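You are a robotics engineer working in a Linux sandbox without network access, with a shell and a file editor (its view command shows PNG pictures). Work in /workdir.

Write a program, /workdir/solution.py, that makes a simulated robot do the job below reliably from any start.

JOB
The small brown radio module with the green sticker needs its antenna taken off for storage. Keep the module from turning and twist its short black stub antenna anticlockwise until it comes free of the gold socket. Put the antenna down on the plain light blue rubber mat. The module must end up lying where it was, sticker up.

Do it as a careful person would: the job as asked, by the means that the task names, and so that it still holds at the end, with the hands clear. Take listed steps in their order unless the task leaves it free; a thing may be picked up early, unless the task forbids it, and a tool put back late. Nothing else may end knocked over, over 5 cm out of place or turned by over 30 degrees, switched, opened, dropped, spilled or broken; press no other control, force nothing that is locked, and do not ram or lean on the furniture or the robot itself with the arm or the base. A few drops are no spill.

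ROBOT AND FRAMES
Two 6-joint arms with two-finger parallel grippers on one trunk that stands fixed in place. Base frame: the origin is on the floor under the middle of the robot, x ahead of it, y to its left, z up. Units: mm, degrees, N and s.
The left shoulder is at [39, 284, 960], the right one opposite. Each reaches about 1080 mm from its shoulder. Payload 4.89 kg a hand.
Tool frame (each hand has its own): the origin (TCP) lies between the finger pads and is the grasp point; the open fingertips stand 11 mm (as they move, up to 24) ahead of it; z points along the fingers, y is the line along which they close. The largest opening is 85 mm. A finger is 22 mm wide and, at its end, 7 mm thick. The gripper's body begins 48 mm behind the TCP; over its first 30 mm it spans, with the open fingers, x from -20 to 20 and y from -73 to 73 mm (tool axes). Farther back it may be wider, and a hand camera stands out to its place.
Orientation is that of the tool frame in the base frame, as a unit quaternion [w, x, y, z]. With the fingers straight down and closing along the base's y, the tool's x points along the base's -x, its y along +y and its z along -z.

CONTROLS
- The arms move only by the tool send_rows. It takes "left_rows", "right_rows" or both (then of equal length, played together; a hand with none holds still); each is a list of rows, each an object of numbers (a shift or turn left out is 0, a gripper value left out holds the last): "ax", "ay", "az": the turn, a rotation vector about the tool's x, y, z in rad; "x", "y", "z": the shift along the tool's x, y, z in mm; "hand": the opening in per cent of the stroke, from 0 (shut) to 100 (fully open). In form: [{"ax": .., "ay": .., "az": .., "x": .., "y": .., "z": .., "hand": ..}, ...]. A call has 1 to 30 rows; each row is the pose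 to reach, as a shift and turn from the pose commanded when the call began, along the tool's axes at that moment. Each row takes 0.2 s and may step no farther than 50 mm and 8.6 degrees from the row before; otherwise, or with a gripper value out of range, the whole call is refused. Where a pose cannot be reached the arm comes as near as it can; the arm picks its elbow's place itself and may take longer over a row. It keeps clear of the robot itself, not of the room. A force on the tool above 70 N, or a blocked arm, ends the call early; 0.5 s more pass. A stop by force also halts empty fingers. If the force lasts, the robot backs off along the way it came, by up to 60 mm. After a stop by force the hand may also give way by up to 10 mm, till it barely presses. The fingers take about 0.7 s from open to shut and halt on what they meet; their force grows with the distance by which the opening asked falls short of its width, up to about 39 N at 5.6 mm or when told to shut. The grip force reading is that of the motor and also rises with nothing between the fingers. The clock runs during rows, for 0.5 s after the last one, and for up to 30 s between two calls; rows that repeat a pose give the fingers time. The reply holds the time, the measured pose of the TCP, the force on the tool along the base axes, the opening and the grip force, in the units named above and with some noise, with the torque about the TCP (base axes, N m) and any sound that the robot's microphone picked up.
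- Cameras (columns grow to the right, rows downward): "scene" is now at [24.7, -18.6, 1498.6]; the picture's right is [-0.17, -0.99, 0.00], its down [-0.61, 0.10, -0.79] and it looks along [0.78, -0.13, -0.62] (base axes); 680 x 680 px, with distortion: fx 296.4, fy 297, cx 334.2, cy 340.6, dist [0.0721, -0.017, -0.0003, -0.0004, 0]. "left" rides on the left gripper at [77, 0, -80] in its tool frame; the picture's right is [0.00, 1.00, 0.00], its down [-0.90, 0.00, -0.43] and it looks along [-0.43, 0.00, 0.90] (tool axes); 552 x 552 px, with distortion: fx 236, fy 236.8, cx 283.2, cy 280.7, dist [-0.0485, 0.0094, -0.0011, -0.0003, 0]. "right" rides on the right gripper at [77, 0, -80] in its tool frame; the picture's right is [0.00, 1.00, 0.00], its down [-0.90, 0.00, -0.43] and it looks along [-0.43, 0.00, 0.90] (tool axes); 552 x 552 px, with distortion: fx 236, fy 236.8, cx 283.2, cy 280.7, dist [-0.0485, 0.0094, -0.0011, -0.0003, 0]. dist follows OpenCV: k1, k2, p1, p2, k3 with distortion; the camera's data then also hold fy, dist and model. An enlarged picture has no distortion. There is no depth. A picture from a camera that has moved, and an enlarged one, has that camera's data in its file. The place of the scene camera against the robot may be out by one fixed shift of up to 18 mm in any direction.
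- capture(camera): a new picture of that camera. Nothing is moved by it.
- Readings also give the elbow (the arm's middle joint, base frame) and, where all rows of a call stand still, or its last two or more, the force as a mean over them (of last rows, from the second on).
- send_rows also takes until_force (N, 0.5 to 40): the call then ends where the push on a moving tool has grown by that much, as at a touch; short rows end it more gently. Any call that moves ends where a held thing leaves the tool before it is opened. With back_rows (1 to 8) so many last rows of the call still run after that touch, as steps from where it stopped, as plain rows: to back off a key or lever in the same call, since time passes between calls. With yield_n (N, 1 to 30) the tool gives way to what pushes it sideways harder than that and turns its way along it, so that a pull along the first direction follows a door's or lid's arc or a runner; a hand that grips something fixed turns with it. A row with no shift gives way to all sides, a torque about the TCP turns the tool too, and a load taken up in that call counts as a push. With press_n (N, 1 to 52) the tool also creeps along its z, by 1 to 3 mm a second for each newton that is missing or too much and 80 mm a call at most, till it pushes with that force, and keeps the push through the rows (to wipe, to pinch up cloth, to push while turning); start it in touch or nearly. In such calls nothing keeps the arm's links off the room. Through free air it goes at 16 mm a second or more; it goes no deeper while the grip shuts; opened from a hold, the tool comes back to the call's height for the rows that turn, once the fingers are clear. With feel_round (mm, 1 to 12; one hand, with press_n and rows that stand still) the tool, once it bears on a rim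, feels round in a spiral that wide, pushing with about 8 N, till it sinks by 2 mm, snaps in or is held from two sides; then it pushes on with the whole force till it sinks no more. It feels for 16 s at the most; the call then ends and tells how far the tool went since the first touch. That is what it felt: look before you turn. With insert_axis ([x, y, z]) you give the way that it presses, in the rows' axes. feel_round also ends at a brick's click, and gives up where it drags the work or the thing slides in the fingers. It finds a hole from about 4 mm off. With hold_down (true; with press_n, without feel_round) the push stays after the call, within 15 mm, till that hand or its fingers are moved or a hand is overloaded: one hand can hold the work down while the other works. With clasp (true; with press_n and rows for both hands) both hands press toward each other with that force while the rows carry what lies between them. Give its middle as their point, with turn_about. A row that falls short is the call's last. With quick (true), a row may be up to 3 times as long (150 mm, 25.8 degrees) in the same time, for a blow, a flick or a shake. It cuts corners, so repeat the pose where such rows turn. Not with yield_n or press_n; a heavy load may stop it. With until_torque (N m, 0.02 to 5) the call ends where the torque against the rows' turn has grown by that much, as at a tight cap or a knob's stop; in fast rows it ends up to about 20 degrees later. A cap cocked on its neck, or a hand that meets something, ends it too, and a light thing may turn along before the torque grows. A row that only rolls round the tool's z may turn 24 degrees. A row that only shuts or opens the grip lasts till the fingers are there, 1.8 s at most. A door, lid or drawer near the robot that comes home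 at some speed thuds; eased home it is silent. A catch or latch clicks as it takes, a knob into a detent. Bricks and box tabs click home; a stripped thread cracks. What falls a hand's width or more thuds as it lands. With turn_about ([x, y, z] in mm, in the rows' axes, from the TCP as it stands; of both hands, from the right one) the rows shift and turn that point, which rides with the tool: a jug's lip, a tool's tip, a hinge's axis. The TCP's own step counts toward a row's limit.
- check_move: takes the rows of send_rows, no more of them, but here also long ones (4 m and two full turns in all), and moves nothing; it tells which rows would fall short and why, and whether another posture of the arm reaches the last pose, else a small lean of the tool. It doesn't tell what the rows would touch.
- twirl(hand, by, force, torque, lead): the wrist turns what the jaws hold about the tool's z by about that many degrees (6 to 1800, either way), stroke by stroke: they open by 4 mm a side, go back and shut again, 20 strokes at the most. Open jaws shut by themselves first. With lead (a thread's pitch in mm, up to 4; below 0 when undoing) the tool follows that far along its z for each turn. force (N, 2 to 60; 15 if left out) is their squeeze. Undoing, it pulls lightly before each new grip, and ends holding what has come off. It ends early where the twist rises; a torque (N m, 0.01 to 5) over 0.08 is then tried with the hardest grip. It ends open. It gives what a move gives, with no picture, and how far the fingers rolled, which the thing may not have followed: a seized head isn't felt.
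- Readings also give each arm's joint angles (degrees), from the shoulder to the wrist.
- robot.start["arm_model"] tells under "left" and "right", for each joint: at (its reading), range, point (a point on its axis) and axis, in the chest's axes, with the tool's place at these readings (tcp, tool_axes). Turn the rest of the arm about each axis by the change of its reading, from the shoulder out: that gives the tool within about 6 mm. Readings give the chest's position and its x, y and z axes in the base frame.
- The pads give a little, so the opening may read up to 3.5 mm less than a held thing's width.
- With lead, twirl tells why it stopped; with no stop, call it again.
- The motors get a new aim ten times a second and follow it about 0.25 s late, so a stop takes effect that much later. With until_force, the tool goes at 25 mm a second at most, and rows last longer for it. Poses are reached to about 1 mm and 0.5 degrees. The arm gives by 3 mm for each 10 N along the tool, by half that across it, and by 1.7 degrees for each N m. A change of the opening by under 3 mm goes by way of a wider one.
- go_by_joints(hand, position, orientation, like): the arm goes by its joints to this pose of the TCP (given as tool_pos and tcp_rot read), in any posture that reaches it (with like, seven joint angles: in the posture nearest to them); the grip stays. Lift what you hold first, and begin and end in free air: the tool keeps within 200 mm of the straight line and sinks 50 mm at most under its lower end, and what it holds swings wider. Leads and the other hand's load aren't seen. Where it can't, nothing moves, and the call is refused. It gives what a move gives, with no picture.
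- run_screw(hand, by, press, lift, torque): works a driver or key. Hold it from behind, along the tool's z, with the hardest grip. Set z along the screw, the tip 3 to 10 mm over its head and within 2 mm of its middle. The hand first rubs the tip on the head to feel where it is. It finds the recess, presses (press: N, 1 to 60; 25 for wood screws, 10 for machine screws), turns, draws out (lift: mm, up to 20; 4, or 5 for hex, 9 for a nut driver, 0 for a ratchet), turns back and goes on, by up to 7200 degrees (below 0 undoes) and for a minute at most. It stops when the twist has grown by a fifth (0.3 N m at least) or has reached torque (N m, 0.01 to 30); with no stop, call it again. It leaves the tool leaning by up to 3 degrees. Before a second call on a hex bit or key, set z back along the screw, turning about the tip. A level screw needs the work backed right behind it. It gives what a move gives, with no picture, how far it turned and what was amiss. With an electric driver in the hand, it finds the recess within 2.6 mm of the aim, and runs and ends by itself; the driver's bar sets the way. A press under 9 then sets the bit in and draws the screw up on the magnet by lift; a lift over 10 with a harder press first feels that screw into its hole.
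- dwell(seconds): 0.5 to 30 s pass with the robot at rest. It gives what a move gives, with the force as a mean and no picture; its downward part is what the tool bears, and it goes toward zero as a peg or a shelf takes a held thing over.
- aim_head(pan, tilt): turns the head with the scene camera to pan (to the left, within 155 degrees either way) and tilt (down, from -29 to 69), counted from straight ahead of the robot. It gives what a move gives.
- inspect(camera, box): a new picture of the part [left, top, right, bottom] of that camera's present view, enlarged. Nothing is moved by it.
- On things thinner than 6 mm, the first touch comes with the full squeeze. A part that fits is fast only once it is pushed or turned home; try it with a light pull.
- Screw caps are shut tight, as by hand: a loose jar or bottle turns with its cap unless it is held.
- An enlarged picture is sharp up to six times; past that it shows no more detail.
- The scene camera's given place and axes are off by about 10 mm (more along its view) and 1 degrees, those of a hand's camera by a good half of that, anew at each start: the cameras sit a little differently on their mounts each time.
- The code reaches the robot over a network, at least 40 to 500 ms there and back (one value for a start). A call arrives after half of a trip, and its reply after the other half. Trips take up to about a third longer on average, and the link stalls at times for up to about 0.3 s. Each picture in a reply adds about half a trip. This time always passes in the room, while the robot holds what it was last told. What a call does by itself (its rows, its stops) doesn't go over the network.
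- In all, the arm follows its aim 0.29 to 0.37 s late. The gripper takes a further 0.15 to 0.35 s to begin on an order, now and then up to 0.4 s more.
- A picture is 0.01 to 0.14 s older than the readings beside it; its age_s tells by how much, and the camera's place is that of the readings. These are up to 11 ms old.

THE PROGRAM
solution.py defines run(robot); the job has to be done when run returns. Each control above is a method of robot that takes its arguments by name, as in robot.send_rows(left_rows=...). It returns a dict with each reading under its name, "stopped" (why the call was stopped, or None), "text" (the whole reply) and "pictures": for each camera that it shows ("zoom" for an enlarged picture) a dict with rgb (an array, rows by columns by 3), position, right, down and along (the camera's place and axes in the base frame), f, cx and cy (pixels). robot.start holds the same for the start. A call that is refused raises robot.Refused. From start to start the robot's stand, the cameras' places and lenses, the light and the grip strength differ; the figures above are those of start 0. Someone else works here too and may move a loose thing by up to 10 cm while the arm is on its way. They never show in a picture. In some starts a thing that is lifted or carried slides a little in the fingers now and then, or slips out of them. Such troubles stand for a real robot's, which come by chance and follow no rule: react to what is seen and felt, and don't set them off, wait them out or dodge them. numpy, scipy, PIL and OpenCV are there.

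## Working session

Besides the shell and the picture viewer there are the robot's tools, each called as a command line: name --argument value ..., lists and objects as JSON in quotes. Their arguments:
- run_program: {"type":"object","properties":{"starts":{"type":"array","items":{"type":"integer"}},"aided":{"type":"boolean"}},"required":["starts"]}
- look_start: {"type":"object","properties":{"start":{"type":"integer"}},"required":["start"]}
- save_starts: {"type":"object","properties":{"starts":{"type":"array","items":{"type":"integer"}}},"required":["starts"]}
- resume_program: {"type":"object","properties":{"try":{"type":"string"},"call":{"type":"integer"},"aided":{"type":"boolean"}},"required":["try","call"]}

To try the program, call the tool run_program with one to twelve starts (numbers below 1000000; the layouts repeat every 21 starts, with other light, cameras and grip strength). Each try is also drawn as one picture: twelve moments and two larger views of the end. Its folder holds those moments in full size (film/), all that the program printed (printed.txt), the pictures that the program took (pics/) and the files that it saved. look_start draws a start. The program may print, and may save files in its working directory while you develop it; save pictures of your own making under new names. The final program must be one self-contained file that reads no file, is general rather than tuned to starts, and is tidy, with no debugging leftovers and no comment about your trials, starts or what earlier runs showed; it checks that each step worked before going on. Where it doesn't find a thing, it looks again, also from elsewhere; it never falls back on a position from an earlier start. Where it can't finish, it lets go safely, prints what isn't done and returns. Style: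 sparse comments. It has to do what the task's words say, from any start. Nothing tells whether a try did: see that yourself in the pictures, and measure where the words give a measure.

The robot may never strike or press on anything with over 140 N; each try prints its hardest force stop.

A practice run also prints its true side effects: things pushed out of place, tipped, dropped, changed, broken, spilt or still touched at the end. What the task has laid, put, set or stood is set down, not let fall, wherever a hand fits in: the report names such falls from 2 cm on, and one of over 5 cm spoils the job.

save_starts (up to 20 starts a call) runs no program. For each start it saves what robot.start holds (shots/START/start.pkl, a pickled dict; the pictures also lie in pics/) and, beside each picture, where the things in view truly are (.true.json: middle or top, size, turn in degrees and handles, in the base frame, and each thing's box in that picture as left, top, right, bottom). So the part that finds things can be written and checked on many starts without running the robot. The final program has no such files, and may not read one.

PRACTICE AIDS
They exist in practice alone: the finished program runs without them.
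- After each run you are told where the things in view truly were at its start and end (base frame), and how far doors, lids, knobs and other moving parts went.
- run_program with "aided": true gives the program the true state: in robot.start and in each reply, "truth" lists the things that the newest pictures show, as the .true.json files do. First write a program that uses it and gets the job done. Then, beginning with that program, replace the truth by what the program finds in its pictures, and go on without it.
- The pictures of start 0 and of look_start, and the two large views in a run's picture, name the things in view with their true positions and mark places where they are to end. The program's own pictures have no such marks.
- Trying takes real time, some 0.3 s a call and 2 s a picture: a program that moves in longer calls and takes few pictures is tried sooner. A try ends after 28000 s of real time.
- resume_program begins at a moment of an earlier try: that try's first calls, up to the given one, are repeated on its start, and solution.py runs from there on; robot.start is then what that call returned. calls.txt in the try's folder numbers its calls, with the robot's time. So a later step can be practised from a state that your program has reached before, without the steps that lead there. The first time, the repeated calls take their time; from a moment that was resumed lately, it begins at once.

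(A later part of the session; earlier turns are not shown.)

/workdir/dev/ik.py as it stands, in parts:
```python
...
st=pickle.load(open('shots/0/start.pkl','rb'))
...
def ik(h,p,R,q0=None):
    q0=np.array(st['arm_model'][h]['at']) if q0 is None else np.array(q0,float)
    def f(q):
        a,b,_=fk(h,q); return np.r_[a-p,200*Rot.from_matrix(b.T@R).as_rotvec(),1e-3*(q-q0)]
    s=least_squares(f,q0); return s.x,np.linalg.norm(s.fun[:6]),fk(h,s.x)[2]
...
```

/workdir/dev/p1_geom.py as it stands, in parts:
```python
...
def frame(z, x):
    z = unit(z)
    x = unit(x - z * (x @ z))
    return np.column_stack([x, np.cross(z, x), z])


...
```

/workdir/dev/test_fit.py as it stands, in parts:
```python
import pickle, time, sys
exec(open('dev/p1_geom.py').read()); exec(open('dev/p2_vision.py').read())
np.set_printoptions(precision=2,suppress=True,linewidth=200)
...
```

View /tmp/m.png

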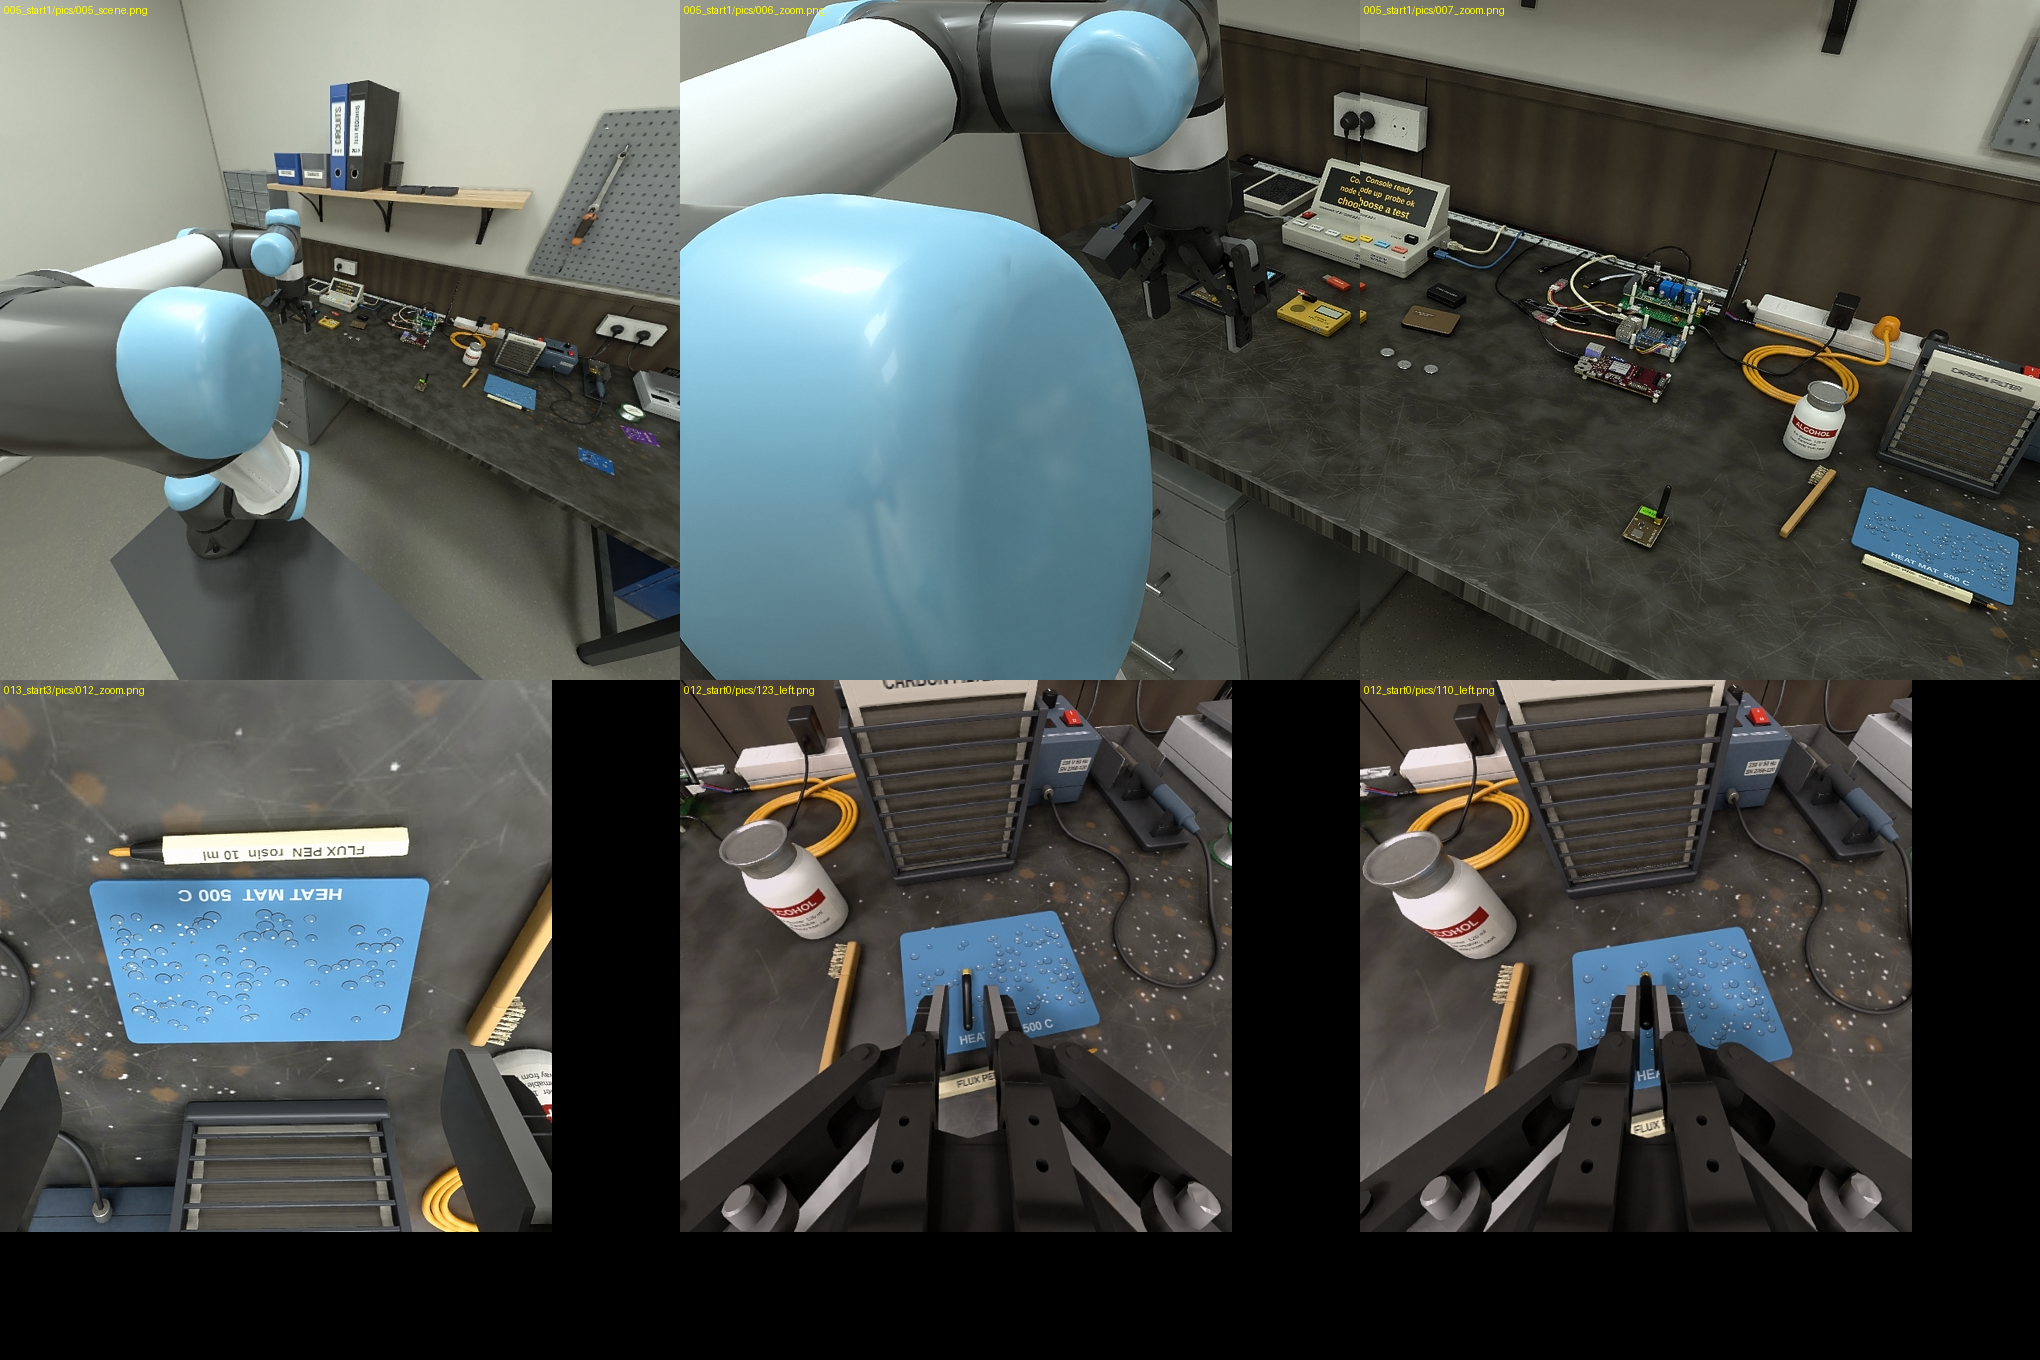

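```bash
cd /workdir && python3 - <<'EOF'
import re
s=open('dev/p1_geom.py').read()
s=re.sub(r'STICKER = .*','STICKER = np.array([[18.95, -7.85], [32.4, -7.3], [31.85, 14.8], [18.3, 14.25]])',s)
s=re.sub(r'SOCKET = .*','SOCKET = np.array([12.65, -8.55, 0.0])',s)
open('dev/p1_geom.py','w').write(s)
import pickle, numpy as np
V=pickle.load(open('runs/013_start3/views.pkl','rb'))
for h,v,p,R,T in V: print(h,np.round(R.T@v['along'],3),np.round(R.T@v['right'],3),round(v['f']),round(v['cx']),round(v['cy']),v['rgb'].shape)
EOF
python3 dev/test_fit.py
```

```text
left [-0.431 -0.001  0.902] [-0.001  1.     0.   ] 878 275 322 (552, 552, 3)
left [-0.43  -0.     0.903] [-0.002  1.    -0.001] 972 245 318 (552, 552, 3)
left [-0.43   0.001  0.903] [ 0.     1.    -0.001] 980 272 308 (552, 552, 3)
left [-0.431 -0.     0.902] [-0.  1. -0.] 942 299 262 (552, 552, 3)
right [-0.43  -0.001  0.903] [0.001 1.    0.001] 541 281 212 (552, 552, 3)
left [-0.432  0.     0.902] [-0.  1. -0.] 946 297 260 (552, 552, 3)
left [-0.43  -0.001  0.903] [0.    1.    0.001] 902 325 241 (552, 552, 3)
1 pos [ 0.18 -0.53 -1.02] rpy [ 0.19  6.72 -0.75] ant [-0.09 -0.36 -1.72] err [ 1.6  -4.34 -2.11] [ 0.14 -0.98  0.49] med [0.06 0.09 0.07 0.07] [188, 197, 191, 202] 0.8
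      5 0.82 [ 0.12 -0.05 -0.09] [-0.06 -0.21  0.08] top [-0.02  0.02 -0.02]
      6 0.82 [0.01 0.19 0.41] [-0.16 -0.3   0.01] top [-0.21  0.32  0.52]
2 pos [ 0.54  0.36 -1.15] rpy [ 0.3   6.95 -0.49] ant [ 0.41  0.55 -1.92] err [ 3.09 -5.61 -3.68] [-0.04 -0.68  0.15] med [0.08 0.05 0.03 0.05] [188, 197, 191, 202] 0.8
      5 0.77 [-0.04  0.06  0.07] [ 0.19 -0.15  0.06] top [-0.14 -0.07  0.08]
      6 0.96 [0.29 0.18 0.37] [-0.01  0.12 -0.04] top [0.38 0.18 0.34]
3 pos [-0.11 -1.08  0.02] rpy [0.2  6.9  0.11] ant [-0.17 -0.7  -0.73] err [ 1.51 -3.4  -1.3 ] [-0.16 -0.73 -0.8 ] med [0.09 0.03 0.03 0.06] [190, 197, 191, 202] 0.8
      5 0.78 [-0.15  0.05 -0.21] [ 0.07 -0.03  0.04] top [-0.17  0.   -0.21]
      6 0.92 [0.13 0.09 0.22] [ 0.01 -0.   -0.  ] top [0.13 0.08 0.21]
4 pos [-1.14  0.79 -1.23] rpy [ 0.2   6.86 -0.01] ant [-1.24  1.14 -1.97] err [ 4.95 -5.15 -0.97] [-0.26  0.31 -0.45] med [0.05 0.06 0.07 0.04] [190, 197, 193, 202] 0.8
      5 0.81 [-0.06 -0.22 -0.2 ] [-0.06 -0.02 -0.02] top [-0.07 -0.17 -0.19]
      6 0.87 [0.04 0.27 0.57] [-0.05 -0.45  0.01] top [-0.3   0.31  0.72]
5 pos [-1.75 -0.22 -0.54] rpy [0.16 6.97 0.26] ant [-1.75  0.22 -1.31] err [-3.65 -0.62 -0.51] [-0.2  -0.07 -0.23] med [0.07 0.03 0.03 0.04] [188, 198, 190, 201] 0.9
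      5 0.76 [ 0.08 -0.13 -0.09] [-0.03  0.01 -0.03] top [ 0.08 -0.11 -0.08]
      6 0.87 [0.17 0.08 0.17] [ 0.    0.03 -0.01] top [0.19 0.08 0.16]
6 pos [-1.07 -0.63 -0.39] rpy [0.15 6.84 0.01] ant [-1.18 -0.25 -1.11] err [ 0.45  2.53 -5.9 ] [-0.23 -0.07  0.26] med [0.04 0.03 0.05 0.03] [189, 197, 194, 200] 0.9
      5 0.78 [ 0.05 -0.12 -0.11] [-0.1  -0.05  0.01] top [ 0.01 -0.04 -0.08]
      6 0.89 [ 0.01 -0.21  0.3 ] [-0.05 -0.27  0.01] top [-0.19 -0.17  0.39]
7 pos [-0.85 -1.12 -0.32] rpy [0.13 6.89 0.42] ant [-0.87 -0.63 -1.07] err [ 0.38 -3.53  6.05] [ 0.21 -0.04 -0.46] med [0.03 0.04 0.05 0.04] [189, 197, 190, 201] 0.9
      5 0.8 [-0.01 -0.05 -0.12] [-0.02  0.09 -0.06] top [ 0.05 -0.04 -0.14]
      6 0.95 [ 0.25 -0.11  0.12] [ 0.01 -0.36 -0.08] top [-0.03 -0.14  0.24]
8 pos [-1.34  0.15 -1.05] rpy [0.19 7.   0.39] ant [-1.31  0.61 -1.83] err [2.12 2.55 7.5 ] [-0.01  0.42 -0.25] med [0.04 0.02 0.04 0.05] [190, 197, 191, 200] 0.8
      5 0.77 [-0.11 -0.32 -0.27] [ 0.03  0.1  -0.06] top [-0.04 -0.36 -0.3 ]
      6 0.92 [-0.25  0.09  0.08] [-0.01 -0.15 -0.  ] top [-0.36  0.1   0.13]
9 pos [ 0.49  0.24 -0.49] rpy [0.13 6.94 0.76] ant [ 0.54  0.83 -1.25] err [-0.77 -0.99  9.07] [-0.08 -0.01 -0.22] med [0.04 0.05 0.05 0.07] [188, 197, 189, 201] 0.9
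      5 0.78 [-0.14 -0.13 -0.15] [-0.05  0.16 -0.1 ] top [-0.04 -0.1  -0.19]
      6 0.89 [-0.14  0.11  0.18] [ 0.02 -0.35  0.  ] top [-0.41  0.09  0.28]
10 pos [-1.19  0.62 -0.76] rpy [ 0.09  6.92 -0.44] ant [-1.32  0.92 -1.5 ] err [ 6.8   0.81 -2.87] [ 0.33 -0.25  0.02] med [0.04 0.05 0.11 0.05] [189, 197, 197, 201] 0.9
      5 0.8 [0.14 0.2  0.12] [ 0.1  -0.11  0.03] top [0.05 0.13 0.14]
      6 0.96 [0.32 0.05 0.84] [-0.06 -0.26  0.01] top [0.13 0.1  0.93]
11 pos [-1.49 -0.59 -0.24] rpy [ 0.1   6.88 -0.49] ant [-1.66 -0.31 -0.97] err [ 0.37 -0.03 -7.72] [ 0.1  -0.21 -0.05] med [0.09 0.05 0.03 0.06] [188, 198, 190, 200] 0.8
      5 0.77 [-0.06  0.41  0.34] [ 0.28 -0.18  0.12] top [-0.18  0.22  0.35]
      6 0.88 [0.18 0.47 0.1 ] [0.   0.01 0.01] top [0.18 0.47 0.1 ]
12 pos [ 0.32  0.06 -0.66] rpy [ 0.11  6.8  -0.14] ant [ 0.18  0.42 -1.37] err [-1.76  3.53 10.73] [-0.12 -0.16  0.52] med [0.04 0.02 0.02 0.03] [189, 197, 190, 199] 0.9
      5 0.77 [ 0.09 -0.15 -0.17] [-0.03 -0.02 -0.04] top [ 0.06 -0.14 -0.16]
      6 0.87 [-0.07  0.16  0.24] [-0.02 -0.07  0.01] top [-0.12  0.18  0.26]
```

```bash
cd /workdir && cat > dev/lay.py <<'EOF'
import sys; sys.path.insert(0,'dev')
from ik import *
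np.set_printoptions(precision=0,suppress=True,linewidth=200)
for h in ('left','right'):
    m=st['arm_model'][h]; print(h, np.round(np.dot(m['axis'][-1],m['tool_axes'][2]),2), m['point'][0], m['axis'][0])
for spot in ([950,-185],[935,-160],[925,-135],[900,-85]):
  out=np.degrees(np.arctan2(spot[1]-420,spot[0]-60))
  for th in (35,40,45):
    for d in (-25,-10,0,10,20,30):
        az=out+d
        u=np.array([np.cos(np.radians(az)),np.sin(np.radians(az)),0]); t=np.radians(th)
        R=frame(u*np.cos(t)-[0,0,np.sin(t)],[0,0,1])
        p=np.array([*spot,806])+24*u-51*R[:,2]
        q,e,pts=ik('left',p,R,[20,60,0,40,130,90,-150])
        q2,e2,_=ik('left',p+[0,0,40],R,[20,60,0,40,130,90,-150])
        print(spot,th,d,q,round(e,1),round(e2,1),pts[4],pts[5])
EOF
python3 dev/lay.py
```

```text
left -1.0 [60.0, 420.0, 0.0] [0.0, 0.0, -1.0]
right 1.0 [60.0, -420.0, 0.0] [0.0, 0.0, 1.0]
[950, -185] 35 -25 [  20.   87.    0.   15.  150.   59. -205.] 0.0 0.0 [819. 143. 900.] [776.  23. 900.]
[950, -185] 35 -10 [  23.   82.   -0.   26.  161.   73. -193.] 0.0 0.0 [789. 106. 894.] [740. -11. 894.]
[950, -185] 35 0 [  25.   82.    0.   27.  164.   83. -185.] 0.0 0.0 [773.  76. 892.] [719. -39. 893.]
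[950, -185] 35 10 [  28.   83.    0.   24.  162.   93. -178.] 0.0 0.0 [761.  43. 892.] [702. -70. 892.]
[950, -185] 35 20 [  30.   87.   -0.   15.  157.  103. -171.] 0.0 0.0 [754.   7. 893.] [ 690. -102.  893.]
[950, -185] 35 30 [  32.   95.   -0.    0.  147.  112. -163.] 7.6 5.7 [745. -20. 895.] [ 677. -128.  895.]
[950, -185] 40 -25 [  20.   89.    0.    6.  138.   61. -207.] 0.0 0.0 [822. 132. 926.] [779.  13. 926.]
[950, -185] 40 -10 [  23.   83.    0.   21.  152.   74. -194.] 0.0 0.0 [795.  98. 920.] [745. -19. 920.]
[950, -185] 40 0 [  25.   82.   -0.   22.  154.   83. -186.] 0.0 0.0 [780.  70. 918.] [726. -44. 918.]
[950, -185] 40 10 [  28.   84.   -0.   19.  153.   93. -178.] 0.0 0.0 [769.  40. 918.] [710. -73. 918.]
[950, -185] 40 20 [  30.   90.   -0.    7.  145.  102. -170.] 0.0 0.0 [762.   7. 919.] [ 699. -103.  919.]
[950, -185] 40 30 [  32.   93.   -0.    0.  141.  109. -162.] 11.3 10.4 [751. -14. 919.] [ 684. -122.  919.]
[950, -185] 45 -25 [  21.   91.    0.    0.  130.   64. -209.] 6.7 7.0 [821. 122. 948.] [775.   3. 948.]
[950, -185] 45 -10 [  24.   86.    0.   11.  140.   76. -195.] 0.0 0.0 [802.  88. 945.] [752. -28. 945.]
[950, -185] 45 0 [  26.   85.   -0.   13.  143.   84. -186.] 0.0 0.0 [789.  63. 943.] [734. -51. 943.]
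[950, -185] 45 10 [  28.   88.    0.    7.  140.   92. -178.] 0.0 0.0 [779.  36. 943.] [720. -77. 943.]
[950, -185] 45 20 [  29.   91.   -0.    0.  136.  100. -169.] 6.3 6.4 [767.  12. 941.] [705. -99. 941.]
[950, -185] 45 30 [  31.   91.   -0.    0.  135.  107. -161.] 17.2 17.2 [756.  -7. 940.] [ 691. -116.  940.]
[935, -160] 35 -25 [  18.   78.   -0.   33.  159.   58. -206.] 0.0 0.0 [798. 166. 900.] [758.  46. 900.]
[935, -160] 35 -10 [  22.   76.   -0.   39.  168.   72. -193.] 0.0 0.0 [770. 129. 894.] [722.  11. 894.]
[935, -160] 35 0 [  24.   76.    0.   40.  170.   82. -185.] 0.0 0.0 [754.  99. 892.] [702. -17. 893.]
[935, -160] 35 10 [  27.   77.    0.   38.  170.   93. -178.] 0.0 0.0 [743.  66. 892.] [686. -48. 892.]
[935, -160] 35 20 [  29.   79.   -0.   33.  166.  103. -171.] 0.0 0.0 [736.  30. 893.] [674. -80. 893.]
[935, -160] 35 30 [  32.   83.   -0.   24.  159.  113. -163.] 0.0 0.0 [733.  -6. 896.] [ 666. -114.  896.]
[935, -160] 40 -25 [  19.   78.   -0.   30.  151.   61. -208.] 0.0 0.0 [802. 155. 927.] [761.  35. 927.]
[935, -160] 40 -10 [  22.   76.   -0.   36.  160.   74. -194.] 0.0 0.0 [776. 121. 920.] [728.   3. 920.]
[935, -160] 40 0 [  24.   75.    0.   37.  162.   83. -186.] 0.0 0.0 [761.  93. 918.] [709. -22. 918.]
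[935, -160] 40 10 [  27.   76.   -0.   35.  161.   93. -178.] 0.0 0.0 [751.  63. 918.] [694. -51. 918.]
[935, -160] 40 20 [  29.   79.   -0.   30.  158.  102. -170.] 0.0 0.0 [745.  30. 919.] [683. -81. 919.]
[935, -160] 40 30 [  31.   83.    0.   21.  150.  111. -161.] 0.0 0.0 [742.  -3. 922.] [ 676. -112.  922.]
[935, -160] 45 -25 [  20.   79.   -0.   25.  141.   64. -210.] 0.0 0.0 [808. 143. 952.] [765.  23. 952.]
[935, -160] 45 -10 [  23.   76.    0.   31.  150.   75. -195.] 0.0 0.0 [783. 112. 945.] [735.  -6. 945.]
[935, -160] 45 0 [  25.   76.    0.   32.  153.   84. -186.] 0.0 0.0 [771.  86. 943.] [718. -29. 943.]
[935, -160] 45 10 [  27.   77.   -0.   30.  152.   92. -178.] 0.0 0.0 [761.  59. 943.] [704. -55. 943.]
[935, -160] 45 20 [  29.   79.   -0.   25.  148.  101. -169.] 0.0 0.0 [755.  29. 944.] [694. -82. 944.]
[935, -160] 45 30 [  31.   84.   -0.   14.  140.  109. -160.] 0.0 0.0 [753.  -1. 947.] [ 688. -110.  947.]
[925, -135] 35 -25 [  17.   74.   -0.   43.  164.   58. -206.] 0.0 0.0 [782. 189. 900.] [745.  68. 901.]
[925, -135] 35 -10 [  21.   72.   -0.   48.  173.   72. -193.] 0.0 0.0 [754. 152. 894.] [710.  33. 894.]
[925, -135] 35 0 [  23.   72.    0.   48.  175.   82. -185.] 0.0 0.0 [740. 121. 893.] [690.   5. 893.]
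[925, -135] 35 10 [  26.   73.    0.   47.  174.   93. -178.] 0.0 0.0 [729.  88. 892.] [674. -27. 892.]
[925, -135] 35 20 [  29.   75.   -0.   43.  171.  103. -171.] 0.0 0.0 [723.  52. 893.] [662. -59. 893.]
[925, -135] 35 30 [  31.   78.    0.   36.  165.  113. -163.] 0.0 0.0 [721.  16. 896.] [656. -93. 896.]
[925, -135] 40 -25 [  18.   73.    0.   40.  156.   61. -208.] 0.0 0.0 [787. 178. 927.] [748.  57. 927.]
[925, -135] 40 -10 [  21.   71.    0.   45.  165.   74. -194.] 0.0 0.0 [761. 144. 920.] [715.  25. 920.]
[925, -135] 40 0 [  23.   71.    0.   46.  167.   83. -186.] 0.0 0.0 [747. 116. 918.] [697.  -1. 918.]
[925, -135] 40 10 [  26.   72.    0.   44.  166.   92. -178.] 0.0 0.0 [737.  85. 918.] [682. -30. 918.]
[925, -135] 40 20 [  28.   74.    0.   40.  163.  102. -170.] 0.0 0.0 [731.  52. 919.] [671. -60. 919.]
[925, -135] 40 30 [  30.   77.    0.   34.  157.  111. -161.] 0.0 0.0 [730.  19. 922.] [665. -91. 922.]
[925, -135] 45 -25 [  19.   73.   -0.   37.  147.   64. -210.] 0.0 0.0 [793. 166. 952.] [752.  45. 952.]
[925, -135] 45 -10 [  21.   71.    0.   41.  156.   75. -195.] 0.0 0.0 [769. 134. 945.] [722.  16. 945.]
[925, -135] 45 0 [  24.   71.    0.   42.  158.   84. -186.] 0.0 0.0 [756. 109. 943.] [706.  -8. 943.]
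[925, -135] 45 10 [  26.   72.   -0.   40.  157.   92. -178.] 0.0 0.0 [747.  81. 943.] [692. -34. 943.]
[925, -135] 45 20 [  28.   74.   -0.   37.  154.  101. -169.] 0.0 0.0 [742.  51. 944.] [683. -61. 944.]
[925, -135] 45 30 [  30.   77.    0.   30.  148.  109. -160.] 0.0 0.0 [740.  21. 947.] [677. -89. 947.]
[900, -85] 35 -25 [  15.   67.   -0.   59.  172.   57. -207.] 0.0 0.0 [745. 234. 901.] [713. 111. 901.]
[900, -85] 35 -10 [  18.   66.    0.   62.  181.   71. -194.] 0.0 0.0 [719. 196. 894.] [679.  76. 894.]
[900, -85] 35 0 [  21.   66.   -0.   63.  183.   82. -186.] 0.0 0.0 [706. 166. 893.] [661.  47. 893.]
[900, -85] 35 10 [  24.   66.   -0.   61.  183.   92. -178.] 0.0 0.0 [697. 132. 892.] [646.  16. 892.]
[900, -85] 35 20 [  27.   67.    0.   58.  180.  103. -171.] 0.0 0.0 [692.  96. 893.] [635. -17. 893.]
[900, -85] 35 30 [  29.   69.   -0.   54.  175.  113. -163.] 0.0 0.0 [691.  60. 896.] [630. -51. 896.]
[900, -85] 40 -25 [  15.   65.   -0.   57.  164.   60. -209.] 0.0 0.0 [750. 223. 927.] [716. 101. 927.]
[900, -85] 40 -10 [  19.   64.    0.   61.  173.   73. -195.] 0.0 0.0 [726. 188. 920.] [685.  68. 920.]
[900, -85] 40 0 [  21.   64.    0.   61.  175.   82. -186.] 0.0 0.0 [713. 160. 918.] [668.  42. 918.]
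[900, -85] 40 10 [  24.   65.   -0.   60.  175.   92. -178.] 0.0 0.0 [705. 129. 918.] [654.  13. 918.]
[900, -85] 40 20 [  26.   66.    0.   57.  172.  102. -170.] 0.0 0.0 [700.  96. 919.] [644. -18. 919.]
[900, -85] 40 30 [  29.   68.   -0.   52.  167.  111. -161.] 0.0 0.0 [700.  63. 922.] [639. -48. 922.]
[900, -85] 45 -25 [  16.   65.    0.   54.  156.   63. -211.] 0.0 0.0 [757. 211. 952.] [721.  89. 952.]
[900, -85] 45 -10 [  19.   64.   -0.   58.  164.   75. -196.] 0.0 0.0 [734. 179. 945.] [692.  59. 945.]
[900, -85] 45 0 [  21.   64.   -0.   58.  166.   83. -187.] 0.0 0.0 [723. 154. 943.] [677.  35. 943.]
[900, -85] 45 10 [  24.   64.   -0.   57.  166.   92. -178.] 0.0 0.0 [715. 125. 943.] [664.   9. 943.]
[900, -85] 45 20 [  26.   65.   -0.   54.  164.  100. -169.] 0.0 0.0 [711.  96. 944.] [655. -18. 944.]
[900, -85] 45 30 [  28.   67.   -0.   50.  159.  109. -160.] 0.0 0.0 [711.  66. 947.] [651. -47. 947.]
```

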